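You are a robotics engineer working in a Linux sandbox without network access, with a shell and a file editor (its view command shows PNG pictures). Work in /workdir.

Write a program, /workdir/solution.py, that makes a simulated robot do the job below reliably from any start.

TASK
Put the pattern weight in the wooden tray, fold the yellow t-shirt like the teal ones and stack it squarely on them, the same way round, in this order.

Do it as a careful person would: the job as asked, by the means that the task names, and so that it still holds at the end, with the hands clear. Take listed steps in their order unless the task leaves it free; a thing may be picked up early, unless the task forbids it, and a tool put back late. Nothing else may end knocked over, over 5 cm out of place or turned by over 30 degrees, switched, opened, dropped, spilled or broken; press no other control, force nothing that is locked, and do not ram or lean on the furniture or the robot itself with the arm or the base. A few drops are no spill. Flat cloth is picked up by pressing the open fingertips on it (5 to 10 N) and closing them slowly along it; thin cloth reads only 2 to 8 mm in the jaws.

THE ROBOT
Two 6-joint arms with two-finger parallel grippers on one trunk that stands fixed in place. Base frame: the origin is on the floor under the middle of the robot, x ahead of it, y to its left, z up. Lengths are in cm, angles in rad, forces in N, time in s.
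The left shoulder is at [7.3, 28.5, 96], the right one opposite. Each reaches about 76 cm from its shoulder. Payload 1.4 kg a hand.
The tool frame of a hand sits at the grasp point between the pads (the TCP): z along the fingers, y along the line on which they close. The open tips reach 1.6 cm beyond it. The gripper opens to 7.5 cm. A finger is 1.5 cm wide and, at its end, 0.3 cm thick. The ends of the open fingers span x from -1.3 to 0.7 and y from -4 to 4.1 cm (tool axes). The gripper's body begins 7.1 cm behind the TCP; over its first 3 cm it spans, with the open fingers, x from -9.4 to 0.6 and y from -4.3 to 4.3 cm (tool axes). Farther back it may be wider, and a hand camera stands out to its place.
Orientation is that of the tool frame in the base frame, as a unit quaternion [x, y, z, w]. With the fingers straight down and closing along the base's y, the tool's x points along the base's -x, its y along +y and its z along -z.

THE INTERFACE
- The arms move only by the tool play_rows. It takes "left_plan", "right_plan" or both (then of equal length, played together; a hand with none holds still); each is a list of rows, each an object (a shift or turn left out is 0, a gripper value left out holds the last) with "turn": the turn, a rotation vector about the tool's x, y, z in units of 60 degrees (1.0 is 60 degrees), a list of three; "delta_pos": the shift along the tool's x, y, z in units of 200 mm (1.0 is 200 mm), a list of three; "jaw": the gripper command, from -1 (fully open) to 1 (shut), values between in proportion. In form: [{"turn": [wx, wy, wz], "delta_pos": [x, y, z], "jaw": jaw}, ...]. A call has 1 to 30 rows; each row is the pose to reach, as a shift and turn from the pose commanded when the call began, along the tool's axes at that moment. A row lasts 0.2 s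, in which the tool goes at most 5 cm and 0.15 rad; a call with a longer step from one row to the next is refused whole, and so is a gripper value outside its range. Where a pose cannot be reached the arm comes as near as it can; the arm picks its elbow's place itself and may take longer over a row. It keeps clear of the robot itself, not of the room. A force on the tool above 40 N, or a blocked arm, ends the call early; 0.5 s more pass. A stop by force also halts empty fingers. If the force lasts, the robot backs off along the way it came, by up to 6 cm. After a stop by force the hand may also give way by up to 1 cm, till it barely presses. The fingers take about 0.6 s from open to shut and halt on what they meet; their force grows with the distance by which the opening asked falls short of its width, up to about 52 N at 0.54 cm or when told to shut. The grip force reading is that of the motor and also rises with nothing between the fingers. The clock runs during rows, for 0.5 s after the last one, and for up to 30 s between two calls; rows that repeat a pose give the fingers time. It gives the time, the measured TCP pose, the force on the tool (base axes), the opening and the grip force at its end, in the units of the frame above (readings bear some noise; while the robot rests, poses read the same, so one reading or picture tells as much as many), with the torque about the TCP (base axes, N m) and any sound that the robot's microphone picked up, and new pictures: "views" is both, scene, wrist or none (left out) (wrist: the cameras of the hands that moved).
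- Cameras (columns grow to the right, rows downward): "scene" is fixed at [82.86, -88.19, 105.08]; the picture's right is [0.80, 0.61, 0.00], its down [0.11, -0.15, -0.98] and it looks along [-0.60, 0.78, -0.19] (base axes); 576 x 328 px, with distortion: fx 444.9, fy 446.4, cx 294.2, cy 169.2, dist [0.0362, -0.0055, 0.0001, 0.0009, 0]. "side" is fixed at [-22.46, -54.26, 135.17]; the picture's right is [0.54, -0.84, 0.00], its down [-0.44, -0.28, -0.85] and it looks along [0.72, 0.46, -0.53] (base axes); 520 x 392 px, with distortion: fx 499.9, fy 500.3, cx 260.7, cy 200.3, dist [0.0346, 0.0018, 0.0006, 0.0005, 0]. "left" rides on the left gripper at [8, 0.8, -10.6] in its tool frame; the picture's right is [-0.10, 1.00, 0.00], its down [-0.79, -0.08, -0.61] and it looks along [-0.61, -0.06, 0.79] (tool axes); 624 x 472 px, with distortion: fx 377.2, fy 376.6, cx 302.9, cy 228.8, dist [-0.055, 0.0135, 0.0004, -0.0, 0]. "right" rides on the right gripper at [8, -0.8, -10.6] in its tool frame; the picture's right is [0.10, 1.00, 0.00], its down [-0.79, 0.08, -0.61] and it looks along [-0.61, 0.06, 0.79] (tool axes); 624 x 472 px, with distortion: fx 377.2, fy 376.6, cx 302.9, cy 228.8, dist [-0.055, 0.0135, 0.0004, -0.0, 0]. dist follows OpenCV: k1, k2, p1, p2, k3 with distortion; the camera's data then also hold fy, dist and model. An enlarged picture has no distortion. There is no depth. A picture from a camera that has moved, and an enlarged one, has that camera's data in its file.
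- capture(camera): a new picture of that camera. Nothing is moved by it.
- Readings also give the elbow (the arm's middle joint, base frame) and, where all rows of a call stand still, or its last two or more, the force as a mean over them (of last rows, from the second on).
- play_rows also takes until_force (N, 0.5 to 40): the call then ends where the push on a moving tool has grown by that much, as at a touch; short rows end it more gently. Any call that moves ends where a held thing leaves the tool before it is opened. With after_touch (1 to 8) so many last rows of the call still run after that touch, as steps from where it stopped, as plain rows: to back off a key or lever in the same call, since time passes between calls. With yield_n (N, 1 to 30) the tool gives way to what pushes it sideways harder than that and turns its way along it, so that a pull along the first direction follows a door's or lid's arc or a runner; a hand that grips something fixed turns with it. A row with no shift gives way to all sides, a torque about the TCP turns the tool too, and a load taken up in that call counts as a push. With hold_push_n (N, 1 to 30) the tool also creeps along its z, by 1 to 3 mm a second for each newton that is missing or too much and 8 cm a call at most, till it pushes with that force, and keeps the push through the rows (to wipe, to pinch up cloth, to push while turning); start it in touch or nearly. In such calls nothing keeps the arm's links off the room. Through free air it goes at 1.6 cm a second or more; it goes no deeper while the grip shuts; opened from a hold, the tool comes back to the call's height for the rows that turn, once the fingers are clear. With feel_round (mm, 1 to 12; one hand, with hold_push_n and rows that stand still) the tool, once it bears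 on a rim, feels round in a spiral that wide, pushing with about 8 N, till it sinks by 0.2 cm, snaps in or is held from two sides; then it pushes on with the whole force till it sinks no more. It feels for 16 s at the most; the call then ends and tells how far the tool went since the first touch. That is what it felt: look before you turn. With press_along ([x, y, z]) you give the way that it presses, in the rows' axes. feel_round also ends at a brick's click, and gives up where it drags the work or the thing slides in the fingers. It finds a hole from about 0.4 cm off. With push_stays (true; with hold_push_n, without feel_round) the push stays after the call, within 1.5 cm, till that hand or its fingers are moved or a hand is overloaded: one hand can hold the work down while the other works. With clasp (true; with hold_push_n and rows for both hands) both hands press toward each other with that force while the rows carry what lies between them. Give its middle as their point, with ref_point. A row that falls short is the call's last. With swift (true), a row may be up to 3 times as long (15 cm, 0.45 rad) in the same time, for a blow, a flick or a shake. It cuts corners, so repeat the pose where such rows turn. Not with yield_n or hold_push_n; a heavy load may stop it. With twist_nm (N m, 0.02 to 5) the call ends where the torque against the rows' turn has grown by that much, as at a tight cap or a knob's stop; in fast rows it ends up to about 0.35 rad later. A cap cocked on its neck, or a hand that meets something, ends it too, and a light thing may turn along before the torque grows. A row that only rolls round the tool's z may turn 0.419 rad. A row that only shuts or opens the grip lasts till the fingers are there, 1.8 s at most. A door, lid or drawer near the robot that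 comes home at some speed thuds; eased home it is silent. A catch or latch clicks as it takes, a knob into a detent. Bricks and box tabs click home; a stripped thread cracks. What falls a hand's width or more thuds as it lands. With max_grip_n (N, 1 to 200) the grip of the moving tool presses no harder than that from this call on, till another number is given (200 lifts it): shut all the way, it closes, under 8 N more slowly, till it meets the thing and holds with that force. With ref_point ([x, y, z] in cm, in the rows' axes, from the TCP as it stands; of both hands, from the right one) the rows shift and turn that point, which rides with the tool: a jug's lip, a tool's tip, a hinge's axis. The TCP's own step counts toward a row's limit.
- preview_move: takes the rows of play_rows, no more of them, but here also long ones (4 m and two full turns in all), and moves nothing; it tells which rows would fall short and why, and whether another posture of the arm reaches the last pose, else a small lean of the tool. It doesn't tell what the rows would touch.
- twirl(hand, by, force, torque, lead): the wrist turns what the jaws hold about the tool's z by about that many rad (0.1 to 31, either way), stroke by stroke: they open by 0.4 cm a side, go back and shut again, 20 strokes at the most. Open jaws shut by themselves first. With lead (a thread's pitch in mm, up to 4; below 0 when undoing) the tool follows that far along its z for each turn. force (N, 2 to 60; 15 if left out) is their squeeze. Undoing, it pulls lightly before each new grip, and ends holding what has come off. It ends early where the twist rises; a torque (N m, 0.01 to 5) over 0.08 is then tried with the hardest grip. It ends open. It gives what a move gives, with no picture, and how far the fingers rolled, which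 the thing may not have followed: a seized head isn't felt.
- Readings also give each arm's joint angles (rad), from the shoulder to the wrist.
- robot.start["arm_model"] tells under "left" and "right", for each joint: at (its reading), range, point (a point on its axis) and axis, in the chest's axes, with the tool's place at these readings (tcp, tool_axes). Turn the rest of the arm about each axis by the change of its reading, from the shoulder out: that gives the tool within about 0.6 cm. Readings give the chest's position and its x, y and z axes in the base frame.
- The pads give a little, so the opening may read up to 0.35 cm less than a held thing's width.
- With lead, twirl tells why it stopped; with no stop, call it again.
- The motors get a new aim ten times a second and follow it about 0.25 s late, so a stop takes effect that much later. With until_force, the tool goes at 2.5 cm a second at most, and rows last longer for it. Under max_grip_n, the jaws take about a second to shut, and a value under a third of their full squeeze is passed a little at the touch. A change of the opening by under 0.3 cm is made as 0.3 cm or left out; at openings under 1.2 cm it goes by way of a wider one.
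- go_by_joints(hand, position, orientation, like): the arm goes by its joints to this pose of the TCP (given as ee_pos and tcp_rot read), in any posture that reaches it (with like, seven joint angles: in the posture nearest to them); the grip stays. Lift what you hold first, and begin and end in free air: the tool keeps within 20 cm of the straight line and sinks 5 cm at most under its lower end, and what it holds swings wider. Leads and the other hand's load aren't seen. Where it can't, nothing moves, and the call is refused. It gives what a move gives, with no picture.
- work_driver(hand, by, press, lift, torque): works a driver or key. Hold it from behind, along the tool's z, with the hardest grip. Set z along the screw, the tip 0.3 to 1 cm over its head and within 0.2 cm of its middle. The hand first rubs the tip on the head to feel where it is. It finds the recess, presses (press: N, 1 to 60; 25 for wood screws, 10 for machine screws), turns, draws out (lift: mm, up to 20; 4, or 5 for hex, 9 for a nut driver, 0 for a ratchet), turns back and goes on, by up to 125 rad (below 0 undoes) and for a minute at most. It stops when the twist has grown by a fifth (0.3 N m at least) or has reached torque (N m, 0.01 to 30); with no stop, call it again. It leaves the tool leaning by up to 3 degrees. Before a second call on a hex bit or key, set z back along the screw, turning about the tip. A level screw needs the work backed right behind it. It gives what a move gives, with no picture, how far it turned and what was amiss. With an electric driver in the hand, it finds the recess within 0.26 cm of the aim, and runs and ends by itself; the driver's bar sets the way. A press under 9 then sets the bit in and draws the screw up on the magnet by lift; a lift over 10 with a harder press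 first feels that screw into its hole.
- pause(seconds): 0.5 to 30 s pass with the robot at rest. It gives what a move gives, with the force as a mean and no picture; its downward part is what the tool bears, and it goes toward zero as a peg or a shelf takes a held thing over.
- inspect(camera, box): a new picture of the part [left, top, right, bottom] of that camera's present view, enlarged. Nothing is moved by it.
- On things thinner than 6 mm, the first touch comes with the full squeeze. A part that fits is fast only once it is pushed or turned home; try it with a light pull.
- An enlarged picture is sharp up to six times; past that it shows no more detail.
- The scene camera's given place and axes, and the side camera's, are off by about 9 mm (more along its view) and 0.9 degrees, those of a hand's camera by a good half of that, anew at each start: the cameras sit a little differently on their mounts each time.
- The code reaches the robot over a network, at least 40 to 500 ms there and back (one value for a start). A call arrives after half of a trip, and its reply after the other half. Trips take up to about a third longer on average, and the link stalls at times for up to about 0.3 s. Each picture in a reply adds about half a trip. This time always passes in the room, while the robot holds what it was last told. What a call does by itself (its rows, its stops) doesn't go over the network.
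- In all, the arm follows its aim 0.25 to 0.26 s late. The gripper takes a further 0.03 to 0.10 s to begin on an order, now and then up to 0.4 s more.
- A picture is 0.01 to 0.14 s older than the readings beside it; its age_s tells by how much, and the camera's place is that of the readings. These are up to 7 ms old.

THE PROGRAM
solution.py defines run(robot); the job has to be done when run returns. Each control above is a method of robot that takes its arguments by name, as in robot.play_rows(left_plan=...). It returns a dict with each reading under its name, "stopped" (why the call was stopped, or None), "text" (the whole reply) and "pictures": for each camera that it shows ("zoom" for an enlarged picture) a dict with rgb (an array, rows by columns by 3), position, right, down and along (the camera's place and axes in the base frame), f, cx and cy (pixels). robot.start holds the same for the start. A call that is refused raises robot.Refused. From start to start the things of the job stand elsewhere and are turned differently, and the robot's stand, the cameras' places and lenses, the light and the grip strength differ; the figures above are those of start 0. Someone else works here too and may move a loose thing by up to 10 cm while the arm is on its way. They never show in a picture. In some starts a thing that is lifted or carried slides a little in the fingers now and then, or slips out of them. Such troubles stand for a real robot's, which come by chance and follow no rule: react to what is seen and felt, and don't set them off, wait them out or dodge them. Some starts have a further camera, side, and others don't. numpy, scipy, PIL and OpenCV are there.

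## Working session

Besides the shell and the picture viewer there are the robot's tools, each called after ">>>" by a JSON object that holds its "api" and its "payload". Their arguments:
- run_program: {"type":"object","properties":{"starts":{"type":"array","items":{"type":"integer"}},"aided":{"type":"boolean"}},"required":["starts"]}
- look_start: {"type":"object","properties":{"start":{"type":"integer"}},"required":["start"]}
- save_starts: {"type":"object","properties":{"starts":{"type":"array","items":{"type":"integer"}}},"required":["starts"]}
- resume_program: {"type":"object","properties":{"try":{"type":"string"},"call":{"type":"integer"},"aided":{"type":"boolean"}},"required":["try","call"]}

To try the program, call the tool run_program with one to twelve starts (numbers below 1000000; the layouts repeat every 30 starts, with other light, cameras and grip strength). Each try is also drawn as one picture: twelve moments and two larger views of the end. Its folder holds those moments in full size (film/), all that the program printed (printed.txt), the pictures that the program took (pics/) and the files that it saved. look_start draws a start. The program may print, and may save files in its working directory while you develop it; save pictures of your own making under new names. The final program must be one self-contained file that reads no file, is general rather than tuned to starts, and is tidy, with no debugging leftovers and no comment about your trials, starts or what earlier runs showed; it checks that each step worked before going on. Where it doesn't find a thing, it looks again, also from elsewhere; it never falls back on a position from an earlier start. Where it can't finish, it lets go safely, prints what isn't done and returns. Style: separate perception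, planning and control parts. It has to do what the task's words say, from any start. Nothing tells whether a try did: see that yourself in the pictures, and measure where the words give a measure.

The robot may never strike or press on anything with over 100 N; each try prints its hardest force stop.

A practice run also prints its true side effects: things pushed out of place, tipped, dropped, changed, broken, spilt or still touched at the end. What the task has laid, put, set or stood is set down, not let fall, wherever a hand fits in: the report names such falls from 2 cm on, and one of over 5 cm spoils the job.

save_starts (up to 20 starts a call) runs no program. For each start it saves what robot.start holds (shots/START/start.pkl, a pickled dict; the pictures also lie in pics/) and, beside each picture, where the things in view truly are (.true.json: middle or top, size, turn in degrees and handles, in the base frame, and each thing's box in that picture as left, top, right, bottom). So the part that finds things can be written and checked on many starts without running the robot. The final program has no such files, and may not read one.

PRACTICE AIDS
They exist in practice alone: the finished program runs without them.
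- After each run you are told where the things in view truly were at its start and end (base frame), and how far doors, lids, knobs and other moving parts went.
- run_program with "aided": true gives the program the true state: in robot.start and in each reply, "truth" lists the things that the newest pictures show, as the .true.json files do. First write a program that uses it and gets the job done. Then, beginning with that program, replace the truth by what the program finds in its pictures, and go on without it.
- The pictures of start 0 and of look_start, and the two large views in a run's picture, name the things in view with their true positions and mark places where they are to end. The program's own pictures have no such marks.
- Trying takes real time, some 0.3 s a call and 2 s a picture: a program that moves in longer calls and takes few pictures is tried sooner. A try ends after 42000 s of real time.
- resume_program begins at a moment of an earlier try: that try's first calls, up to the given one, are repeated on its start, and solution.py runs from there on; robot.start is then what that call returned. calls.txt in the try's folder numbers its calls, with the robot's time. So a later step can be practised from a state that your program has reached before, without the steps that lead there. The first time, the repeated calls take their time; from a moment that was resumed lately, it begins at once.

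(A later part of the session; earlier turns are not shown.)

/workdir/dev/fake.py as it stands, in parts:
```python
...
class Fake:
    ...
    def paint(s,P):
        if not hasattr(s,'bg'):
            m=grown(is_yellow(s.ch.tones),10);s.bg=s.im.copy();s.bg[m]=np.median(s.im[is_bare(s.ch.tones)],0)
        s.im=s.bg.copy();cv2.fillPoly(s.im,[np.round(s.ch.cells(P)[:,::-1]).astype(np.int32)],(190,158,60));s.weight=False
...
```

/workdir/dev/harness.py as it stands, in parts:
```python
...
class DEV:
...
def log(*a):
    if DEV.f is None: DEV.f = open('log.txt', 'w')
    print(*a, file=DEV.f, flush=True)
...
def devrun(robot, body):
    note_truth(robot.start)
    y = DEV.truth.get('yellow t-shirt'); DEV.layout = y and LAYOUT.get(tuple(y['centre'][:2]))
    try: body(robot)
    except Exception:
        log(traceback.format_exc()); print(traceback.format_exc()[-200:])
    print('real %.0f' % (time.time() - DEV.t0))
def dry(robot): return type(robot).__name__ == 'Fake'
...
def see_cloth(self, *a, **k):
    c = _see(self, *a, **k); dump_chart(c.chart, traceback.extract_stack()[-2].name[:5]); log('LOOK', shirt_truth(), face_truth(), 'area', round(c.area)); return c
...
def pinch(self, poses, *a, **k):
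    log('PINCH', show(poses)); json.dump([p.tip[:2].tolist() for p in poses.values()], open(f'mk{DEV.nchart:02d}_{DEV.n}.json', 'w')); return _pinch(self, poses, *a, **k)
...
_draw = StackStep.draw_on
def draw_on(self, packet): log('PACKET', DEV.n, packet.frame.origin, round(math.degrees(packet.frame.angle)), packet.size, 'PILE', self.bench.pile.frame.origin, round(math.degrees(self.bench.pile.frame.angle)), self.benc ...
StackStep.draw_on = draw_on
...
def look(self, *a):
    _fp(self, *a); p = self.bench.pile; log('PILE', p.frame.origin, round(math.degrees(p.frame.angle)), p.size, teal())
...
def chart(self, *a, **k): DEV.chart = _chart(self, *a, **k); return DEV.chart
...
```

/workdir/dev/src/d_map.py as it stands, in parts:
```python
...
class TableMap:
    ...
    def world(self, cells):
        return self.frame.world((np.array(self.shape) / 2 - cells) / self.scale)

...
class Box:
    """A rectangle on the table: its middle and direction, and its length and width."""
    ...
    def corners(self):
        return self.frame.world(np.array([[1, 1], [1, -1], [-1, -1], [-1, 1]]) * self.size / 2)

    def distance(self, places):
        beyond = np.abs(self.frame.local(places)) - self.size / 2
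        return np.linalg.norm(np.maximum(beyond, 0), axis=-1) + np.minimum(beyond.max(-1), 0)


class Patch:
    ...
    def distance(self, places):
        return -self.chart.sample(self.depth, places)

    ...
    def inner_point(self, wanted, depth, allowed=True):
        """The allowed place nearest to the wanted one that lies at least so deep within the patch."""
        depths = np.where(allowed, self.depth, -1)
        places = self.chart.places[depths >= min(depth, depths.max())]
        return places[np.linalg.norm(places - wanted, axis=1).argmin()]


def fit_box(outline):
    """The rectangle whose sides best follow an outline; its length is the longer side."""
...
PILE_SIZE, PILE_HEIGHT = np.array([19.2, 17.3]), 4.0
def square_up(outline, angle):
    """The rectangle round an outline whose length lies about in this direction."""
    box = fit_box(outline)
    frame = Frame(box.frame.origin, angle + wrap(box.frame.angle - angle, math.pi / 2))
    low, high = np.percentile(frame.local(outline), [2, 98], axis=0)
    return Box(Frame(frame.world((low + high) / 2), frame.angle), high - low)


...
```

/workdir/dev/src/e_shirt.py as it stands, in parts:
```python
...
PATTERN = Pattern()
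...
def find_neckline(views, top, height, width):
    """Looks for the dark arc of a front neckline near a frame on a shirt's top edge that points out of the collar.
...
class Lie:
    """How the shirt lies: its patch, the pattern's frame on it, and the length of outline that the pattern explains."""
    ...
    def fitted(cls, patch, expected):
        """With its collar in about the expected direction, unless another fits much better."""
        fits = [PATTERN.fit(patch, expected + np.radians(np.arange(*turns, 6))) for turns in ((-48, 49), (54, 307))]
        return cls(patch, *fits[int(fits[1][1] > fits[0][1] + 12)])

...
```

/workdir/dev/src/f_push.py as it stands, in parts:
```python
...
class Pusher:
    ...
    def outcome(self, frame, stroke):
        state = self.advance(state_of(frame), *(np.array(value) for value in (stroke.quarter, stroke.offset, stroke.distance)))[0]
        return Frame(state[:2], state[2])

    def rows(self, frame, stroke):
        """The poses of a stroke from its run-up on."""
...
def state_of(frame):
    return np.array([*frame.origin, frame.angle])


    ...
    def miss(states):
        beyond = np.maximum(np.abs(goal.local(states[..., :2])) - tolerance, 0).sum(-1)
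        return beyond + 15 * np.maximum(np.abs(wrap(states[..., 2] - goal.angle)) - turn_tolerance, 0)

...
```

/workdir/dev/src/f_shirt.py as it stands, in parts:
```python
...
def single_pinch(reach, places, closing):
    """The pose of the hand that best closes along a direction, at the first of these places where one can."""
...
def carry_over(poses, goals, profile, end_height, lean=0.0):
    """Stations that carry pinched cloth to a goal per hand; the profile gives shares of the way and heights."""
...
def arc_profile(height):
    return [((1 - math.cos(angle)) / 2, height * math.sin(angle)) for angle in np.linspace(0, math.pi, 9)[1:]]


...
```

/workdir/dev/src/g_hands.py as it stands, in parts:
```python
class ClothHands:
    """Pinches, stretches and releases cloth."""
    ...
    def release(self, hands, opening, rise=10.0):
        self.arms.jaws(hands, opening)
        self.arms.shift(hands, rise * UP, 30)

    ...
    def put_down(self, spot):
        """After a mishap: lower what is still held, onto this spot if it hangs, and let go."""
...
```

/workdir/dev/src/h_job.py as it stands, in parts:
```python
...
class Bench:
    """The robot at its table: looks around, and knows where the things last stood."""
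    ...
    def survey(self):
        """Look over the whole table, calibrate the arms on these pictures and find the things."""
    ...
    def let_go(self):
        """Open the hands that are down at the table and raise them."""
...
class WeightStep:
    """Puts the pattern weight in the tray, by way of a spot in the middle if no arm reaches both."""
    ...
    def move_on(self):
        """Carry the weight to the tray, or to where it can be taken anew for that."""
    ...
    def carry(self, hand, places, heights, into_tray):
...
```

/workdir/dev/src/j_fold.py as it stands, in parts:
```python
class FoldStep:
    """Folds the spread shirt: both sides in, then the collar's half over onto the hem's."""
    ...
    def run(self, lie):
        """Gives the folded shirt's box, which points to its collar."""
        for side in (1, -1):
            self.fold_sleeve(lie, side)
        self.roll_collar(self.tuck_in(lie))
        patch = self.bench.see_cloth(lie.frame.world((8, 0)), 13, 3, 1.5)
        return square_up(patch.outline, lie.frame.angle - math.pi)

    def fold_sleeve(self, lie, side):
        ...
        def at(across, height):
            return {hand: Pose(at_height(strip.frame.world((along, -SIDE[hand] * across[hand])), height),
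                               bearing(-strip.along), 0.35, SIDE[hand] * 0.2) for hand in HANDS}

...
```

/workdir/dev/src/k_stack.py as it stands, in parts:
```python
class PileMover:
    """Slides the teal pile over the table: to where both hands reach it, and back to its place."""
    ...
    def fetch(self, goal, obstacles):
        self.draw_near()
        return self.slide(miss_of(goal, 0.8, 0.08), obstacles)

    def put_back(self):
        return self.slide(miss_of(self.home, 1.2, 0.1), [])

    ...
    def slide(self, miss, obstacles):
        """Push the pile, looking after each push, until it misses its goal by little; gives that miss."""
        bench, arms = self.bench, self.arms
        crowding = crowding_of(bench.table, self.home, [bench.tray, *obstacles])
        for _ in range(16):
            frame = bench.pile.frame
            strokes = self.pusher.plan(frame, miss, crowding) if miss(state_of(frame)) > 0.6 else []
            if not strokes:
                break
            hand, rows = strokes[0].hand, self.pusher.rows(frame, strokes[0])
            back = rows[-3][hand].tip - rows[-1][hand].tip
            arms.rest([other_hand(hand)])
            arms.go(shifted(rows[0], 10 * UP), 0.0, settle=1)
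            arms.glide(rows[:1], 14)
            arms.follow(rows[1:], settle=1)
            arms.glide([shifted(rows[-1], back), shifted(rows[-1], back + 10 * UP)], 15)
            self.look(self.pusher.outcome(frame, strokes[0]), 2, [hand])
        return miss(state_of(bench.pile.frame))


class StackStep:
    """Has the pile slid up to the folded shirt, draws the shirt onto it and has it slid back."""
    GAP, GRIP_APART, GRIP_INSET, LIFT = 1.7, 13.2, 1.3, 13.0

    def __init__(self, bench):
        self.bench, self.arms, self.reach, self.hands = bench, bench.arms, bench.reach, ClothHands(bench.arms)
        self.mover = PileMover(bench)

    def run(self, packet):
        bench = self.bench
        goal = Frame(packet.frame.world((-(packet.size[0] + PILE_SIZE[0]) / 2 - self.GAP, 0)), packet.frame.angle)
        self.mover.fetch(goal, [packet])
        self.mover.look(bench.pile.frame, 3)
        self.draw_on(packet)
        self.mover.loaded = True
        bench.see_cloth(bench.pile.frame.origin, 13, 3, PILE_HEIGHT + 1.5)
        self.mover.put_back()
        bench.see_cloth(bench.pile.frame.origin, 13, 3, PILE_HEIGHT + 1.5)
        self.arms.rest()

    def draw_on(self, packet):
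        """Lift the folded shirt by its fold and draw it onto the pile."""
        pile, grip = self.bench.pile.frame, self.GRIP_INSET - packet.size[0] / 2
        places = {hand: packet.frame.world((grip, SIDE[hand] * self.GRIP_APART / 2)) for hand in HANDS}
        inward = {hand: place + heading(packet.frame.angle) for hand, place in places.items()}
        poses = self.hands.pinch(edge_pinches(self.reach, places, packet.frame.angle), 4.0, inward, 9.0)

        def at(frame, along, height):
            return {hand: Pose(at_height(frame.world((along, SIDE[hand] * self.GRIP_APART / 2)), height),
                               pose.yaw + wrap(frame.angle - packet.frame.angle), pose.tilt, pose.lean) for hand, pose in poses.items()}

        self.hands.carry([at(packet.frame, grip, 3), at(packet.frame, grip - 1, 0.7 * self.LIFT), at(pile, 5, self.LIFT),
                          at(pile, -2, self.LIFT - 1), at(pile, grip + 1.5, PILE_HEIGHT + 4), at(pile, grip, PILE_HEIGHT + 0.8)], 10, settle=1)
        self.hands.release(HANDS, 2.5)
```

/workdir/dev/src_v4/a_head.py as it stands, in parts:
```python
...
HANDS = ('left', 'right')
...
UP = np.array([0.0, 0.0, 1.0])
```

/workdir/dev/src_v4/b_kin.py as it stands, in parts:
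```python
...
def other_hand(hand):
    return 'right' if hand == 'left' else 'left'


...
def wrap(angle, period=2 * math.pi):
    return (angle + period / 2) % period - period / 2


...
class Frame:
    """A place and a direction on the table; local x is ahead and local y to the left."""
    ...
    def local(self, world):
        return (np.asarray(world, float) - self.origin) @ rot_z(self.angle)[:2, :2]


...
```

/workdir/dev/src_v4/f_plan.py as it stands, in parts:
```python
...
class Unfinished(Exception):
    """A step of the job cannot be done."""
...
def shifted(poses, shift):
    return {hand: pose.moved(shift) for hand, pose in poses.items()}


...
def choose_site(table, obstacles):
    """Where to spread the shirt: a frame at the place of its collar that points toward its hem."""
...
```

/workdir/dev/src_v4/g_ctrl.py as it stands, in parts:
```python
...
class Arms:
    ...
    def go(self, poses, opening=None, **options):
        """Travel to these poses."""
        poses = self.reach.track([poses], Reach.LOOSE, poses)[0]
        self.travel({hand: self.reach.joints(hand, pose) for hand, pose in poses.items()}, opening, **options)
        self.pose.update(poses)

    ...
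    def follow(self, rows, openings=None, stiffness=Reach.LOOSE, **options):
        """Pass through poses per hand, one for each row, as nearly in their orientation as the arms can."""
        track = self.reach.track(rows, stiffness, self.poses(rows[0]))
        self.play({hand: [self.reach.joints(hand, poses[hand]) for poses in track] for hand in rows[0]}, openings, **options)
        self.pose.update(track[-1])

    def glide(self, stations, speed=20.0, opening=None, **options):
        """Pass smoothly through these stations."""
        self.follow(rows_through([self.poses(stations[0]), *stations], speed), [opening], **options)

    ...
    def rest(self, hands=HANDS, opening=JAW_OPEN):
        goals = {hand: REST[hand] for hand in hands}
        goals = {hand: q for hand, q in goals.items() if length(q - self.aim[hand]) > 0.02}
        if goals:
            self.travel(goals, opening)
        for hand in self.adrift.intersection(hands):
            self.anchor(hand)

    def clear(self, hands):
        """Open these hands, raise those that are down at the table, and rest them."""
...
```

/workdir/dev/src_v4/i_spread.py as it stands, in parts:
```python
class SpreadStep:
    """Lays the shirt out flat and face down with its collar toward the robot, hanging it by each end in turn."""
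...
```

```bash
cd /workdir/dev; rm -rf src_v5; cp -r src src_v5
python3 - <<'E'
import re
def sub(f,a,b,n=1):
    s=open(f).read(); assert a in s,(f,a); open(f,'w').write(s.replace(a,b,n))
open('src/e_shirt.py','a').write('''

class Packet:
    """The folded shirt: its patch, and its box, which points to the collar."""
    SIZE = np.array([19.5, 17.8])

    def __init__(self, patch, angle):
        self.patch, self.box = patch, square_up(patch.outline, angle)

    def flaws(self):
        """How far it is off in size, in squareness and by what sticks out, as shares of what a neat fold allows."""
        outline = self.patch.outline
        return np.array([*np.abs(self.box.size - self.SIZE) / 2.5, (1 - self.patch.area / self.box.size.prod()) / 0.2,
                         fit_box(outline).distance(outline).max() / 2.2])

    def misfit(self, pile):
        """How far its edges lie within or beyond those of the pile, as a share of what a neat stack allows."""
        low, high = np.percentile(pile.local(self.patch.outline), [2, 98], axis=0)
        beyond = np.array([-low, high]) - self.SIZE / 2
        return max(beyond.max() / 2.0, -beyond.min() / 2.5)
''')
sub('src/j_fold.py','''        """Gives the folded shirt's box, which points to its collar."""
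''','')
sub('src/j_fold.py','''        patch = self.bench.see_cloth(lie.frame.world((8, 0)), 13, 3, 1.5)
        return square_up(patch.outline, lie.frame.angle - math.pi)
''','''        return Packet(self.bench.see_cloth(lie.frame.world((8, 0)), 13, 3, 1.5), wrap(lie.frame.angle - math.pi))
''')
s=open('src/k_stack.py').read()
a=s.index("            hand, rows = strokes[0].hand"); b=s.index("class StackStep")
s=s[:a]+'''            try:
                self.push(strokes[0].hand, self.pusher.rows(frame, strokes[0]))
            except Blocked:
                bench.let_go()
            self.look(self.pusher.outcome(frame, strokes[0]), 2, [strokes[0].hand])
        return miss(state_of(bench.pile.frame))

    def push(self, hand, rows):
        arms, back = self.arms, rows[-3][hand].tip - rows[-1][hand].tip
        arms.rest([other_hand(hand)])
        arms.go(shifted(rows[0], 10 * UP), 0.0, settle=1)
        arms.glide(rows[:1], 14)
        arms.follow(rows[1:], settle=1)
        arms.glide([shifted(rows[-1], back), shifted(rows[-1], back + 10 * UP)], 15)


'''+s[b:]
s=s.replace("        bench, arms = self.bench, self.arms\n        crowding","        bench = self.bench\n        crowding")
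a=s.index("    def run(self, packet)"); b=s.index("    def draw_on")
s=s[:a]+'''    def run(self, packet, allowed):
        """Gives how badly the shirt has come to lie; if worse than allowed, it is taken off the pile again."""
        bench, box = self.bench, packet.box
        goal = Frame(box.frame.world((-(box.size[0] + PILE_SIZE[0]) / 2 - self.GAP, 0)), box.frame.angle)
        self.mover.fetch(goal, [box])
        self.mover.look(bench.pile.frame, 3)
        try:
            self.draw_on(box)
        except Blocked:
            self.hands.put_down(box.frame.origin)
        flaw = self.flaw()
        self.mover.loaded = flaw < allowed
        if not self.mover.loaded:
            self.take_off(box.frame)
        self.mover.put_back()
        return self.flaw() if self.mover.loaded else math.inf

    def flaw(self):
        pile = self.bench.pile.frame
        packet = Packet(self.bench.see_cloth(pile.origin, 13, 3, PILE_HEIGHT + 1.5), pile.angle)
        return max(*packet.flaws(), packet.misfit(pile))

    def take_off(self, spot):
        """Draw the shirt by its far end off the pile and onto this spot."""
        bench = self.bench
        for _ in range(4):
            if bench.pile.distance(bench.cloth.outline).min() > 0:
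                return
            place = bench.cloth.inner_point(bench.pile.frame.world((-4, 0)), 2.0)
            base = PILE_HEIGHT * (bench.pile.distance(place) < 2.0)
            try:
                poses = shifted(single_pinch(self.reach, [place], spot.angle + math.pi / 2), base * UP)
                poses = self.hands.pinch(poses, 4.0, dict.fromkeys(poses, bench.cloth.middle), 9.0)
                self.hands.carry(carry_over(poses, dict.fromkeys(poses, spot.world((6, 0))), arc_profile(22), 4.0), 20)
                self.hands.release(list(poses), 4.0)
            except Blocked:
                self.hands.put_down(spot.origin)
            bench.see_cloth(spot.origin, 20, 3)

'''+s[b:]
s=s.replace("GAP, GRIP_APART, GRIP_INSET, LIFT = 1.7, 13.2, 1.3, 13.0","GAP, GRIP_APART, GRIP_INSET, LIFT, SPRING = 1.7, 13.2, 1.3, 13.0, 0.6")
s=s.replace('''at(pile, -2, self.LIFT - 1), at(pile, grip + 1.5, PILE_HEIGHT + 4), at(pile, grip, PILE_HEIGHT + 0.8)], 10, settle=1)''','''at(pile, -2, self.LIFT - 1), at(pile, end + 1.5, PILE_HEIGHT + 4), at(pile, end, PILE_HEIGHT + 0.8)], 10, settle=1)''')
s=s.replace("        self.hands.carry([at(packet.frame, grip, 3)","        end = grip + self.SPRING\n        self.hands.carry([at(packet.frame, grip, 3)")
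open('src/k_stack.py','w').write(s)
open('src/z_run.py','w').write('''

def fold_and_stack(bench, to_do):
    """Folds the shirt anew until it lies neatly on the pile, letting a little more pass each time."""
    bench.site = choose_site(bench.table, [bench.tray, bench.pile])
    for allowed in ALLOWED_FLAWS:
        try:
            packet = FoldStep(bench).run(SpreadStep(bench).run())
        except Blocked:
            ClothHands(bench.arms).put_down(bench.cloth.middle)
            continue
        if packet.flaws().max() < allowed:
            flaw = StackStep(bench).run(packet, allowed + 0.15)
            if flaw < math.inf:
                return flaw
    raise Unfinished('the yellow t-shirt would not fold neatly')


ALLOWED_FLAWS = (0.85, 0.9, 1.0, 1.1, 3.0)


def run(robot):
    bench = Bench(robot)
    try:
        bench.survey()
        WeightStep(bench).run()
        fold_and_stack(bench, [])
    except (Unfinished, Blocked, robot.Refused) as trouble:
        print(f'Not done: {trouble}.')
    bench.arms.clear(HANDS)
''')
E
cat > y2.py <<'E'
ALLOWED_FLAWS = (1.1, 3.0)
def body(robot):
    b = Bench(robot); b.survey()
    v = VAR.get(DEV.layout, 0); log('VAR', v); variant(v)
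    if not dry(robot): WeightStep(b).run()
    else:
        WeightStep(b).move_on(); b.weight = b.tray.frame.origin
        robot.weight = False; ClothHands.stretch = lambda *a: None; ClothHands.holding = lambda s: HANDS
        b.site = choose_site(b.table, [b.tray, b.pile]); F = Frame(b.site.world((38.5, 0)), b.site.angle + math.pi)
        SpreadStep.run = lambda s: (robot.paint(F.world(PATTERN.outline)), Lie.fitted(b.see_cloth(b.site.world((19, 0)), 26, 5), F.angle))[1]
        _t, _r = FoldStep.tuck_in, FoldStep.roll_collar
        FoldStep.tuck_in = lambda s, l: (robot.paint(F.world([(0, 9), (36, 9), (38.5, 4), (38.5, -4), (36, -9), (0, -9)])), _t(s, l))[1]
        FoldStep.roll_collar = lambda s, l: (_r(s, l), robot.paint(F.world([(-0.8, 8.7), (18.2, 8.7), (18.2, -8.7), (-0.8, -8.7)])))
        def fp(s, g, *a): b.pile = Box(g, PILE_SIZE); s.loaded and robot.paint(b.pile.corners())
        PileMover.look = fp; _d = StackStep.draw_on
        StackStep.draw_on = lambda s, p: (_d(s, p), robot.paint(b.pile.corners()))
    log('END', fold_and_stack(b, [])); b.arms.clear(HANDS)
def run(robot): devrun(robot, body)
E
cat > v1.py <<'E'
VAR = {k: i % 2 for i, k in enumerate((0, 1, 2, 3, 5, 8, 9, 12, 13, 18, 25, 26))}
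def variant(v):
    F = FoldStep; F.FOLD_LINE, F.WIDEST, F.SWEEP_TO = ((8.7, 8.8, 5.5), (8.2, 8.5, 5.0))[v]
E
cat >> harness.py <<'E'
_fl = Packet.flaws
def flaws(self):
    r = _fl(self); b = self.box; nk = find_neckline(self.patch.chart.views, Frame(b.frame.world((b.size[0] / 2 - 0.3, 0)), b.frame.angle), self.patch.chart.height + 0.5, 0.5)
    log('FLAWS', b.size, '%.2f %.2f %.2f %.2f' % tuple(r), 'neck %.3f' % nk[0], b.frame.local(nk[1].origin)); return r
Packet.flaws = flaws
_mf = Packet.misfit
def misfit(self, pile):
    r = _mf(self, pile); log('STACK %.2f' % r, *np.percentile(pile.local(self.patch.outline), [2, 98], axis=0).T, round(math.degrees(wrap(self.box.frame.angle - pile.angle)))); return r
Packet.misfit = misfit
_fr = FoldStep.run
def fold_run(self, lie): log('MARK flat', DEV.n); return _fr(self, lie)
FoldStep.run = fold_run
E
./build.sh v1.py y2.py && for k in 0 5 13 18; do (timeout 560 python3 fake.py $k 2>&1 | tail -3; tail -3 ../tmp/fake/log.txt | cut -c1-200) ; done
```

```text
real 24
0 370.6000000000003
END 1.0994798279130875
159 t368 +1.0 R24 body/clear/jaws |l [24.9 30.  24.6] e[-0.   0.1 -0. ] F[1 1 0] w7.50 |r [ 49.3 -53.1  33.2] e[-0.1 -0.   0.3] F[-1  0  0] w7.50 g47 
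160 t371 +2.6 R24 clear/rest/travel |r [ 22.4 -38.6  24.1] e[-0.3  0.1 -0. ] F[-1  0  0] w7.50 
    L=pickle.load(open(run+'/log.pkl','rb'));V=[];prev={};way={h:np.zeros(6) for h in HANDS};T={}
                  ~~~~^^^^^^^^^^^^^^^^^^^^^
FileNotFoundError: [Errno 2] No such file or directory: '../runs/007_start5/log.pkl'
END 1.0994798279130875
159 t368 +1.0 R24 body/clear/jaws |l [24.9 30.  24.6] e[-0.   0.1 -0. ] F[1 1 0] w7.50 |r [ 49.3 -53.1  33.2] e[-0.1 -0.   0.3] F[-1  0  0] w7.50 g47 
160 t371 +2.6 R24 clear/rest/travel |r [ 22.4 -38.6  24.1] e[-0.3  0.1 -0. ] F[-1  0  0] w7.50 
    L=pickle.load(open(run+'/log.pkl','rb'));V=[];prev={};way={h:np.zeros(6) for h in HANDS};T={}
                  ~~~~^^^^^^^^^^^^^^^^^^^^^
FileNotFoundError: [Errno 2] No such file or directory: '../runs/007_start13/log.pkl'
END 1.0994798279130875
159 t368 +1.0 R24 body/clear/jaws |l [24.9 30.  24.6] e[-0.   0.1 -0. ] F[1 1 0] w7.50 |r [ 49.3 -53.1  33.2] e[-0.1 -0.   0.3] F[-1  0  0] w7.50 g47 
160 t371 +2.6 R24 clear/rest/travel |r [ 22.4 -38.6  24.1] e[-0.3  0.1 -0. ] F[-1  0  0] w7.50 
real 25
18 391.0000000000002
END 1.1897973068960568
167 t388 +1.0 R25 body/clear/jaws |l [24.9 29.8 24.3] e[ 0.  -0.1 -0. ] F[0 1 0] w7.50 |r [ 55.  -53.7  24.3] e[ 0.1  0.1 -0.2] F[0 0 0] w7.50 g46 
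168 t391 +3.0 R25 clear/rest/travel |r [ 22.6 -38.6  24.1] e[-0.   0.1 -0. ] F[0 0 0] w7.50 
```

```bash
cd /workdir/dev; grep -E "^(FLAWS|STACK|PACKET|VAR)" ../tmp/fake/log.txt | cut -c1-160; ls -d ../runs/007_*|sed 's/.*start//' | tr '\n' ' '
```

```text
VAR 1
FLAWS [18.4 17.2] 0.45 0.25 0.10 0.23 neck 0.000 [10.6  2.5]
PACKET 127 [ 57.7 -11. ] 10 [18.4 17.2] PILE [ 36.6 -14. ] 8 [19.2 17.3] t(59.0 -63.9 -22) 0(59.3 -63.6 -24)
FLAWS [17.6 16.7] 0.75 0.44 0.34 0.39 neck 0.001 [11.   1.2]
STACK 0.62 [-9.4  8.2] [-8.1  8.6] 0
FLAWS [16.5 16.3] 1.19 0.60 0.19 0.09 neck 0.002 [10.5 -0.8]
STACK 0.88 [-9.   7.6] [-7.2  9.1] 0
0 1 17 18 23 27 28 29 4 6 7 9 
```

>>> {"api": "run_program", "payload": {"starts": [0,1,2,3,5,8,9,12,13,18,25,26], "aided": true}}

```text
start 0: the program ran to its end; ended at 913 s after 297 calls; force stops 0; side effects: none; picture: runs/035_start0/film.png
truly, at the start (base frame, cm): pattern weight middle [53.4, -35.1, 75.8], turned -31.0 degrees; wooden tray top [50.0, 12.5, 74.5], turned 90.0 degrees; yellow t-shirt middle [52.6, -12.9, 76.4], its own corners (two of the hem, then the upper outer ends) [[51.4, -10.4, 74.2], [48.3, -5.1, 74.3], [50.5, -4.7, 74.4], [57.0, -18.6, 74.1]], the middle of its top edge [56.0, -1.4, 74.2], 26% lying open; wooden tray middle [50.0, 12.5, 75.1], turned -90.0 degrees; folded teal t-shirt middle [55.7, -61.7, 77.0], turned -116.0 degrees; folded teal t-shirt middle [55.9, -61.5, 75.0], turned -119.0 degrees
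truly, at the end (base frame, cm): pattern weight middle [49.4, 12.4, 76.3], turned 41.0 degrees; wooden tray top [50.0, 12.5, 74.5], turned 90.0 degrees; yellow t-shirt middle [52.4, -61.4, 79.4], its own corners (two of the hem, then the upper outer ends) [[62.5, -58.9, 78.7], [56.9, -70.6, 78.9], [50.0, -60.7, 78.6], [54.9, -60.9, 78.6]], the middle of its top edge [60.4, -66.8, 78.1], 29% lying open; wooden tray middle [50.0, 12.5, 75.1], turned -90.0 degrees; folded teal t-shirt middle [52.3, -60.8, 77.0], turned -117.0 degrees
real 2840

start 1: the program ran to its end; ended at 282 s after 110 calls; force stops 0; side effects: ct tee is still touched; picture: runs/035_start1/film.png
truly, at the start (base frame, cm): pattern weight middle [47.6, -24.8, 75.8], turned -86.0 degrees; wooden tray top [45.0, 17.5, 74.5], turned 90.0 degrees; yellow t-shirt middle [48.0, -8.1, 76.4], its own corners (two of the hem, then the upper outer ends) [[45.7, -6.5, 74.2], [40.4, -3.3, 74.3], [42.2, -1.9, 74.4], [54.6, -10.9, 74.1]], the middle of its top edge [45.3, 3.6, 74.2], 27% lying open; wooden tray middle [45.0, 17.5, 75.1], turned -90.0 degrees
truly, at the end (base frame, cm): pattern weight middle [44.6, 18.2, 76.3], turned -17.0 degrees; wooden tray top [45.0, 17.5, 74.5], turned 90.0 degrees; yellow t-shirt middle [45.4, -9.3, 74.6], its own corners (two of the hem, then the upper outer ends) [[62.7, 5.8, 75.3], [66.5, -15.9, 74.5], [41.9, -21.6, 74.4], [32.1, 7.2, 74.6]], the middle of its top edge [28.7, -12.5, 74.2], 81% lying open; wooden tray middle [45.0, 17.5, 75.1], turned -90.0 degrees; folded teal t-shirt middle [58.0, -58.0, 77.0], turned -104.0 degrees; folded teal t-shirt middle [58.4, -57.7, 75.0], turned -107.0 degrees
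                    ~~~~~^^^^^^^^^^^^^^^^^^^^^
  File "solution.py", line 1474, in send
    raise Blocked(self.reply['stopped'] or 'a pose is out of reach')
<run_path>.Blocked: a pose is out of reach

real 1113

start 2: the program ran to its end; ended at 687 s after 231 calls; force stops 0; side effects: none; picture: runs/035_start2/film.png
truly, at the start (base frame, cm): pattern weight middle [36.9, -20.4, 75.8], turned 16.0 degrees; wooden tray top [45.0, 17.5, 74.5], turned 90.0 degrees; yellow t-shirt middle [53.7, -11.4, 76.4], its own corners (two of the hem, then the upper outer ends) [[51.8, -9.3, 74.2], [47.2, -5.2, 74.3], [49.3, -4.1, 74.4], [59.6, -15.5, 74.1]], the middle of its top edge [53.4, 0.6, 74.2], 26% lying open; wooden tray middle [45.0, 17.5, 75.1], turned -90.0 degrees; folded teal t-shirt middle [41.6, -48.9, 77.0], turned -71.0 degrees; folded teal t-shirt middle [41.9, -47.9, 75.0], turned -73.0 degrees
truly, at the end (base frame, cm): pattern weight middle [44.4, 17.4, 76.3], turned 57.0 degrees; wooden tray top [45.2, 17.3, 74.5], turned 91.0 degrees; yellow t-shirt middle [47.3, -10.7, 74.4], its own corners (two of the hem, then the upper outer ends) [[58.5, 9.6, 74.2], [33.9, 7.1, 74.6], [26.0, -22.2, 74.7], [69.2, -17.6, 74.2]], the middle of its top edge [48.2, -27.6, 74.2], 94% lying open; folded teal t-shirt middle [41.6, -48.9, 77.0], turned -71.0 degrees; folded teal t-shirt middle [41.9, -47.9, 75.0], turned -73.0 degrees; wooden tray middle [45.2, 17.3, 75.1], turned -89.0 degrees
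             ~~~~~~~~~~~~~~~~~~~~~^^
  File "solution.py", line 1855, in run
    raise Unfinished('the yellow t-shirt would not lie flat')
<run_path>.Unfinished: the yellow t-shirt would not lie flat

real 2226

start 3: the program ran to its end; ended at 662 s after 249 calls; force stops 0; side effects: none; picture: runs/035_start3/film.png
truly, at the start (base frame, cm): pattern weight middle [44.4, -28.2, 75.8], turned 163.0 degrees; wooden tray top [45.0, 17.5, 74.5], turned 90.0 degrees; yellow t-shirt middle [51.2, -7.0, 76.4], its own corners (two of the hem, then the upper outer ends) [[49.8, -4.6, 74.2], [46.1, 0.4, 74.3], [48.3, 1.0, 74.4], [56.2, -12.2, 74.1]], the middle of its top edge [53.4, 4.8, 74.2], 26% lying open; folded teal t-shirt middle [42.9, -51.4, 77.0], turned -56.0 degrees; folded teal t-shirt middle [42.9, -50.9, 75.0], turned -59.0 degrees; wooden tray middle [45.0, 17.5, 75.1], turned -90.0 degrees
truly, at the end (base frame, cm): pattern weight middle [44.5, 17.6, 76.3], turned -126.0 degrees; wooden tray top [45.0, 17.5, 74.5], turned 90.0 degrees; yellow t-shirt middle [40.9, -52.3, 79.4], its own corners (two of the hem, then the upper outer ends) [[45.4, -43.6, 78.8], [48.2, -51.9, 78.6], [43.0, -59.6, 79.7], [42.0, -51.0, 78.6]], the middle of its top edge [49.5, -46.9, 78.6], 28% lying open; folded teal t-shirt middle [42.0, -50.9, 77.0], turned -55.0 degrees; folded teal t-shirt middle [42.1, -51.0, 75.0], turned -59.0 degrees; wooden tray middle [45.0, 17.5, 75.1], turned -90.0 degrees
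real 2257

start 5: the program ran to its end; ended at 1185 s after 447 calls; force stops 1, the hardest at 40 N; side effects: none; picture: runs/035_start5/film.png
truly, at the start (base frame, cm): pattern weight middle [50.4, -22.7, 75.8], turned 104.0 degrees; wooden tray top [55.0, 22.5, 74.5], turned 90.0 degrees; yellow t-shirt middle [57.3, -4.3, 76.4], its own corners (two of the hem, then the upper outer ends) [[55.7, -2.0, 74.2], [51.8, 2.8, 74.3], [54.0, 3.5, 74.4], [62.5, -9.2, 74.1]], the middle of its top edge [58.8, 7.6, 74.2], 26% lying open; folded teal t-shirt middle [53.6, -52.8, 77.0], turned -62.0 degrees; folded teal t-shirt middle [53.7, -52.1, 75.0], turned -64.0 degrees; wooden tray middle [55.0, 22.5, 75.1], turned -90.0 degrees
truly, at the end (base frame, cm): pattern weight middle [54.2, 22.8, 76.3], turned 166.0 degrees; wooden tray top [55.0, 22.5, 74.5], turned 90.0 degrees; yellow t-shirt middle [51.4, -52.8, 79.2], its own corners (two of the hem, then the upper outer ends) [[60.0, -44.9, 79.5], [58.7, -59.1, 74.1], [54.1, -53.4, 78.7], [50.2, -44.6, 79.7]], the middle of its top edge [58.9, -49.1, 78.7], 29% lying open; wooden tray middle [55.0, 22.5, 75.1], turned -90.0 degrees; folded teal t-shirt middle [52.6, -53.0, 77.0], turned -60.0 degrees; folded teal t-shirt middle [53.1, -51.6, 75.0], turned -67.0 degrees
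real 3891

start 8: the program ran to its end; ended at 375 s after 142 calls; force stops 0; side effects: none; picture: runs/035_start8/film.png
truly, at the start (base frame, cm): pattern weight middle [53.2, -32.5, 75.8], turned -72.0 degrees; wooden tray top [45.0, 12.5, 74.5], turned 90.0 degrees; yellow t-shirt middle [41.2, -18.2, 76.4], its own corners (two of the hem, then the upper outer ends) [[39.5, -16.0, 74.2], [35.3, -11.4, 74.3], [37.4, -10.6, 74.4], [46.7, -22.8, 74.1]], the middle of its top edge [42.0, -6.2, 74.2], 26% lying open; wooden tray middle [45.0, 12.5, 75.1], turned -90.0 degrees; folded teal t-shirt middle [55.9, -57.2, 77.0], turned -96.0 degrees; folded teal t-shirt middle [56.4, -56.7, 75.0], turned -99.0 degrees
truly, at the end (base frame, cm): pattern weight middle [44.3, 12.0, 76.3], turned -53.0 degrees; wooden tray top [45.0, 12.5, 74.5], turned 90.0 degrees; yellow t-shirt middle [41.2, -18.2, 76.4], its own corners (two of the hem, then the upper outer ends) [[39.5, -16.0, 74.2], [35.3, -11.4, 74.3], [37.4, -10.6, 74.4], [46.7, -22.8, 74.1]], the middle of its top edge [42.0, -6.2, 74.2], 26% lying open; wooden tray middle [45.0, 12.5, 75.1], turned -90.0 degrees
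                 ~~~~~~~~~~~~~~~~~^^
  File "solution.py", line 1721, in run
    raise Unfinished('the pattern weight is not in the tray')
<run_path>.Unfinished: the pattern weight is not in the tray

real 309

start 9: the program ran to its end; ended at 596 s after 218 calls; force stops 0; side effects: none; picture: runs/035_start9/film.png
truly, at the start (base frame, cm): pattern weight middle [27.4, -25.1, 75.8], turned -168.0 degrees; wooden tray top [35.0, 17.5, 74.5], turned 90.0 degrees; yellow t-shirt middle [35.4, -7.8, 76.4], its own corners (two of the hem, then the upper outer ends) [[33.6, -5.6, 74.2], [29.3, -1.2, 74.3], [31.4, -0.3, 74.4], [41.1, -12.2, 74.1]], the middle of its top edge [35.8, 4.2, 74.2], 26% lying open; wooden tray middle [35.0, 17.5, 75.1], turned -90.0 degrees; folded teal t-shirt middle [40.6, -59.6, 77.0], turned -64.0 degrees; folded teal t-shirt middle [40.8, -58.7, 75.0], turned -67.0 degrees
truly, at the end (base frame, cm): pattern weight middle [33.7, 18.1, 76.3], turned -122.0 degrees; wooden tray top [35.0, 17.5, 74.5], turned 90.0 degrees; yellow t-shirt middle [39.3, -58.9, 79.3], its own corners (two of the hem, then the upper outer ends) [[45.9, -49.5, 79.0], [48.8, -65.3, 76.5], [38.6, -70.6, 77.7], [44.5, -59.5, 78.6]], the middle of its top edge [46.8, -53.4, 78.7], 30% lying open; wooden tray middle [35.0, 17.5, 75.1], turned -90.0 degrees; folded teal t-shirt middle [41.0, -58.5, 77.0], turned -62.0 degrees; folded teal t-shirt middle [41.1, -57.9, 75.0], turned -65.0 degrees
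real 2114

start 12: the program ran to its end; ended at 810 s after 290 calls; force stops 0; side effects: none; picture: runs/035_start12/film.png
truly, at the start (base frame, cm): pattern weight middle [34.6, -21.9, 75.8], turned 123.0 degrees; wooden tray top [45.0, 17.5, 74.5], turned 90.0 degrees; yellow t-shirt middle [52.1, -7.2, 76.4], its own corners (two of the hem, then the upper outer ends) [[50.3, -5.1, 74.2], [45.9, -0.8, 74.3], [48.0, 0.2, 74.4], [57.9, -11.6, 74.1]], the middle of its top edge [52.4, 4.8, 74.2], 26% lying open; wooden tray middle [45.0, 17.5, 75.1], turned -90.0 degrees; folded teal t-shirt middle [51.2, -44.0, 77.0], turned -53.0 degrees; folded teal t-shirt middle [51.2, -43.7, 75.0], turned -56.0 degrees
truly, at the end (base frame, cm): pattern weight middle [44.5, 18.2, 76.3], turned 167.0 degrees; wooden tray top [45.0, 17.5, 74.5], turned 90.0 degrees; yellow t-shirt middle [48.3, -44.1, 79.3], its own corners (two of the hem, then the upper outer ends) [[53.2, -33.5, 78.9], [59.1, -46.2, 79.1], [47.6, -43.6, 80.9], [46.6, -43.6, 78.7]], the middle of its top edge [57.2, -39.4, 78.3], 31% lying open; wooden tray middle [45.0, 17.5, 75.1], turned -90.0 degrees; folded teal t-shirt middle [49.5, -43.2, 77.0], turned -60.0 degrees; folded teal t-shirt middle [49.6, -43.6, 75.0], turned -61.0 degrees
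real 2995

start 13: the program ran to its end; ended at 657 s after 233 calls; force stops 1, the hardest at 40 N; side effects: none; picture: runs/035_start13/film.png
truly, at the start (base frame, cm): pattern weight middle [39.6, -22.0, 75.8], turned -71.0 degrees; wooden tray top [55.0, 17.5, 74.5], turned 90.0 degrees; yellow t-shirt middle [56.8, -6.1, 76.4], its own corners (two of the hem, then the upper outer ends) [[55.8, -3.5, 74.2], [52.9, 2.0, 74.3], [55.1, 2.2, 74.4], [61.0, -11.9, 74.1]], the middle of its top edge [60.7, 5.3, 74.2], 26% lying open; wooden tray middle [55.0, 17.5, 75.1], turned -90.0 degrees; folded teal t-shirt middle [54.1, -44.0, 77.0], turned -65.0 degrees; folded teal t-shirt middle [54.2, -43.0, 75.0], turned -68.0 degrees
truly, at the end (base frame, cm): pattern weight middle [53.9, 17.8, 76.3], turned -16.0 degrees; wooden tray top [55.0, 17.5, 74.5], turned 90.0 degrees; yellow t-shirt middle [53.5, -46.3, 79.1], its own corners (two of the hem, then the upper outer ends) [[57.8, -35.2, 78.5], [64.2, -49.1, 79.3], [54.2, -41.0, 79.1], [58.6, -47.9, 79.2]], the middle of its top edge [62.3, -43.2, 78.8], 31% lying open; folded teal t-shirt middle [53.0, -45.5, 77.0], turned -68.0 degrees; folded teal t-shirt middle [53.3, -43.3, 75.0], turned -72.0 degrees; wooden tray middle [55.0, 17.5, 75.1], turned -90.0 degrees
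real 2122

start 18: the program ran to its end; ended at 948 s after 331 calls; force stops 0; side effects: none; picture: runs/035_start18/film.png
truly, at the start (base frame, cm): pattern weight middle [49.3, -38.7, 75.8], turned -99.0 degrees; wooden tray top [50.0, 12.5, 74.5], turned 90.0 degrees; yellow t-shirt middle [53.0, -20.6, 76.4], its own corners (two of the hem, then the upper outer ends) [[52.1, -18.0, 74.2], [49.5, -12.3, 74.3], [51.8, -12.2, 74.4], [56.7, -26.7, 74.1]], the middle of its top edge [57.6, -9.5, 74.2], 26% lying open; wooden tray middle [50.0, 12.5, 75.1], turned -90.0 degrees
truly, at the end (base frame, cm): pattern weight middle [49.4, 12.7, 76.3], turned -23.0 degrees; wooden tray top [50.0, 12.5, 74.5], turned 90.0 degrees; yellow t-shirt middle [60.0, -13.1, 75.7], its own corners (two of the hem, then the upper outer ends) [[66.0, -2.0, 74.7], [70.0, -21.2, 75.3], [59.9, -12.6, 74.9], [60.7, -15.7, 75.2]], the middle of its top edge [62.8, -18.6, 77.1], 27% lying open; wooden tray middle [50.0, 12.5, 75.1], turned -90.0 degrees
~~~~~~~~~~~~^^^^^^^
  File "solution.py", line 2136, in fold_and_stack
    raise Unfinished('the yellow t-shirt would not fold neatly')
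<run_path>.Unfinished: the yellow t-shirt would not fold neatly

real 3791

start 25: the program ran to its end; ended at 1207 s after 432 calls; force stops 0; side effects: none; picture: runs/035_start25/film.png
truly, at the start (base frame, cm): pattern weight middle [36.4, -32.6, 75.8], turned -33.0 degrees; wooden tray top [45.0, 22.5, 74.5], turned 90.0 degrees; yellow t-shirt middle [53.9, -4.4, 76.4], its own corners (two of the hem, then the upper outer ends) [[52.1, -2.3, 74.2], [47.7, 1.9, 74.3], [49.7, 2.9, 74.4], [59.7, -8.7, 74.1]], the middle of its top edge [54.0, 7.6, 74.2], 26% lying open; wooden tray middle [45.0, 22.5, 75.1], turned -90.0 degrees
truly, at the end (base frame, cm): pattern weight middle [44.7, 22.8, 76.3], turned 52.0 degrees; wooden tray top [45.0, 22.5, 74.5], turned 90.0 degrees; yellow t-shirt middle [58.3, 1.2, 76.5], its own corners (two of the hem, then the upper outer ends) [[42.2, 3.6, 74.1], [51.8, -7.9, 74.2], [61.3, 1.1, 77.9], [61.1, 3.6, 74.1]], the middle of its top edge [67.1, 5.1, 76.3], 28% lying open; wooden tray middle [45.0, 22.5, 75.1], turned -90.0 degrees; folded teal t-shirt middle [57.9, -52.6, 77.0], turned -84.0 degrees
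             ~~~~~~~~~~~~~~~~~~~~~^^
  File "solution.py", line 1855, in run
    raise Unfinished('the yellow t-shirt would not lie flat')
<run_path>.Unfinished: the yellow t-shirt would not lie flat

real 3148

start 26: the program ran to its end; ended at 892 s after 364 calls; force stops 0; side effects: none; picture: runs/035_start26/film.png
truly, at the start (base frame, cm): pattern weight middle [37.7, -26.0, 75.8], turned -145.0 degrees; wooden tray top [50.0, 22.5, 74.5], turned 90.0 degrees; yellow t-shirt middle [51.4, -0.3, 76.4], its own corners (two of the hem, then the upper outer ends) [[50.1, 2.2, 74.2], [46.8, 7.4, 74.3], [49.0, 7.9, 74.4], [56.1, -5.8, 74.1]], the middle of its top edge [54.3, 11.4, 74.2], 26% lying open; wooden tray middle [50.0, 22.5, 75.1], turned -90.0 degrees; folded teal t-shirt middle [54.3, -52.5, 77.0], turned -78.0 degrees; folded teal t-shirt middle [54.7, -51.6, 75.0], turned -80.0 degrees
truly, at the end (base frame, cm): pattern weight middle [49.8, 23.0, 76.3], turned -76.0 degrees; wooden tray top [50.0, 23.0, 74.5], turned 90.0 degrees; yellow t-shirt middle [46.5, -2.3, 74.9], its own corners (two of the hem, then the upper outer ends) [[66.1, 1.3, 74.7], [61.9, -11.3, 74.2], [38.7, -1.5, 74.7], [44.2, 2.2, 75.5]], the middle of its top edge [29.4, -3.1, 74.2], 48% lying open; wooden tray middle [50.0, 23.0, 75.1], turned -90.0 degrees; folded teal t-shirt middle [54.3, -52.5, 77.0], turned -78.0 degrees; folded teal t-shirt middle [54.7, -51.6, 75.0], turned -80.0 degrees
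~~~~~~~~~~~~^^^^^^^
  File "solution.py", line 2136, in fold_and_stack
    raise Unfinished('the yellow t-shirt would not fold neatly')
<run_path>.Unfinished: the yellow t-shirt would not fold neatly

real 3767
```

```bash
cd /workdir/dev; cat > dg.sh <<'E'
#!/bin/bash
# dg.sh RUN regex [starts]
cd /workdir/runs; r=$1; p=$2; shift 2
for k in ${@:-$(ls -d ${r}_start* | sed 's/.*start//' | sort -n)}; do echo "== $k"; grep -hE "^($p)" ${r}_start$k/log.txt | sed 's/array//g; s/np.float64//g; s/  */ /g; s/\[ /[/g' | cut -c1-${W:-150}; done
E
chmod +x dg.sh; ./dg.sh 035 "VAR|FLAWS|STACK|BLOCKED|MARK|END"
```

```text
== 0
VAR 0
MARK flat 131
FLAWS [18. 17.6] 0.59 0.10 0.47 0.41 neck 0.040 [10.2 0.7]
FLAWS [18.9 17.7] 0.22 0.04 0.43 0.60 neck 0.049 [10.4 -0.5]
STACK 0.43 [-8.7 10.2] [-9.5 8.2] -1
FLAWS [19.2 17.8] 0.12 0.01 0.47 0.67 neck 0.053 [10.6 -1. ]
STACK 0.20 [-9.8 9.5] [-9.3 8.5] 1
END 0.6696958539729148
== 1
VAR 1
BLOCKED a pose is out of reach glide/follow/binit
BLOCKED a pose is out of reach glide/follow/binit
BLOCKED a pose is out of reach glide/follow/binit
== 2
VAR 0
BLOCKED stopped in row 5 (left hand): the held thing left the tool; the commanded pose is now the measured one glide/follow/binit
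BLOCKED the cloth is out of reach lay_again/pinch_poses/binit
BLOCKED the cloth is out of reach lay_again/pinch_poses/binit
BLOCKED the cloth is out of reach lay_again/pinch_poses/binit
BLOCKED the cloth is out of reach lay_again/pinch_poses/binit
BLOCKED the cloth is out of reach lay_again/pinch_poses/binit
BLOCKED the cloth is out of reach lay_again/pinch_poses/binit
BLOCKED the cloth is out of reach lay_again/pinch_poses/binit
BLOCKED the cloth is out of reach lay_again/pinch_poses/binit
BLOCKED the cloth is out of reach lay_again/pinch_poses/binit
BLOCKED the cloth is out of reach lay_again/pinch_poses/binit
BLOCKED the cloth is out of reach lay_again/pinch_poses/binit
BLOCKED the cloth is out of reach lay_again/pinch_poses/binit
BLOCKED the cloth is out of reach lay_again/pinch_poses/binit
BLOCKED the cloth is out of reach lay_again/pinch_poses/binit
== 3
VAR 1
MARK flat 129
FLAWS [19.1 16.9] 0.15 0.36 0.47 0.29 neck 0.044 [9.5 1. ]
FLAWS [19.2 17.2] 0.11 0.22 0.42 0.55 neck 0.066 [10.6 0.3]
STACK 0.31 [-10.2 9.3] [-9. 8.1] -2
FLAWS [19.3 17.2] 0.08 0.24 0.43 0.53 neck 0.072 [10.6 -0. ]
STACK 0.25 [-9.8 9.5] [-8.3 8.9] 0
END 0.5291516192957464
== 5
VAR 0
MARK flat 127
BLOCKED stopped in row 4 (right hand): the held thing left the tool; the commanded pose is now the measured one glide/follow/binit
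MARK flat 258
FLAWS [17.1 21.2] 0.95 1.36 0.92 1.09 neck 0.019 [10.5 2.2]
FLAWS [19.1 19.9] 0.18 0.85 0.84 0.81 neck 0.070 [8.5 1.5]
STACK 0.78 [-9.9 10. ] [-9.6 10.5] -6
BLOCKED stopped in row 3 (right hand): the force on the tool passed its limit at 40 N (the readings are from after the stop); the commanded pose is no
FLAWS [19. 18.1] 0.19 0.12 0.50 0.36 neck 0.073 [8.7 1.5]
STACK 0.19 [-9.7 9.3] [-9.1 9. ] 0
END 0.5038782064039349
== 8
VAR 1
BLOCKED stopped in row 6 (right hand): the held thing left the tool; the commanded pose is now the measured one carry/follow/binit
== 9
VAR 0
MARK flat 78
FLAWS [19.4 19.4] 0.04 0.66 0.46 0.57 neck 0.072 [10.1 1.8]
FLAWS [17.4 20.4] 0.85 1.04 0.47 0.77 neck 0.070 [8.9 1.5]
STACK 0.86 [-9.3 8.2] [-9.7 10.6] -1
FLAWS [17.6 19.6] 0.76 0.72 0.39 0.52 neck 0.080 [8.7 1.5]
STACK 0.52 [-8.8 8.8] [-9.7 9.9] 0
END 0.7625565875012228
== 12
VAR 1
MARK flat 142
FLAWS [19. 18.7] 0.19 0.34 0.42 0.77 neck 0.049 [10.2 0. ]
FLAWS [19.1 19. ] 0.17 0.49 0.39 0.52 neck 0.077 [10.2 0. ]
STACK 0.46 [-10. 9.2] [-9.8 9.2] -2
FLAWS [19. 19.] 0.20 0.50 0.35 0.47 neck 0.080 [10.2 -0.3]
STACK 0.36 [-9.6 9.4] [-9.4 9.6] 0
END 0.4982751122184027
== 13
VAR 0
MARK flat 99
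FLAWS [18.9 19.3] 0.26 0.61 0.46 0.67 neck 0.069 [9.9 0. ]
FLAWS [18.4 19.8] 0.45 0.81 0.38 0.38 neck 0.065 [10.6 -1.3]
STACK 0.75 [-9.3 9.1] [-9.4 10.4] 0
BLOCKED stopped in row 3 (right hand): the force on the tool passed its limit at 40 N (the readings are from after the stop); the commanded pose is no
FLAWS [18.4 20. ] 0.46 0.88 0.45 0.63 neck 0.076 [10.4 -1.8]
STACK 0.65 [-9.4 9. ] [-9.8 10.2] 1
END 0.8767792677999481
== 18
VAR 1
MARK flat 128
FLAWS [18.5 17.6] 0.40 0.07 0.75 1.12 neck 0.026 [9. 1.]
MARK flat 270
BLOCKED the cloth has left a hand roll_collar/carry/binit
== 25
VAR 0
MARK flat 130
FLAWS [18.8 20. ] 0.28 0.89 0.60 0.47 neck 0.019 [9.8 -2.5]
FLAWS [18.1 21.9] 0.58 1.63 0.74 1.72 neck 0.056 [9.2 -2.5]
STACK 1.26 [-9.3 9. ] [-10.4 11.4] -3
BLOCKED the cloth is out of reach lay_again/pinch_poses/binit
BLOCKED the cloth is out of reach lay_again/pinch_poses/binit
BLOCKED the cloth is out of reach lay_again/pinch_poses/binit
BLOCKED the cloth is out of reach lay_again/pinch_poses/binit
BLOCKED the cloth is out of reach lay_again/pinch_poses/binit
BLOCKED the cloth is out of reach lay_again/pinch_poses/binit
BLOCKED the cloth is out of reach lay_again/pinch_poses/binit
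BLOCKED the cloth is out of reach lay_again/pinch_poses/binit
BLOCKED the cloth is out of reach lay_again/pinch_poses/binit
BLOCKED the cloth is out of reach lay_again/pinch_poses/binit
BLOCKED the cloth is out of reach lay_again/pinch_poses/binit
BLOCKED the cloth is out of reach lay_again/pinch_poses/binit
BLOCKED the cloth is out of reach lay_again/pinch_poses/binit
BLOCKED the cloth is out of reach lay_again/pinch_poses/binit
BLOCKED the cloth is out of reach lay_again/pinch_poses/binit
BLOCKED the cloth is out of reach lay_again/pinch_poses/binit
BLOCKED the cloth is out of reach lay_again/pinch_poses/binit
BLOCKED the cloth is out of reach lay_again/pinch_poses/binit
BLOCKED the cloth is out of reach lay_again/pinch_poses/binit
BLOCKED the cloth is out of reach lay_again/pinch_poses/binit
== 26
VAR 1
MARK flat 160
BLOCKED a hand has not caught the cloth pinch/pinch/binit
MARK flat 314
BLOCKED a pose is out of reach glide/follow/binit
```

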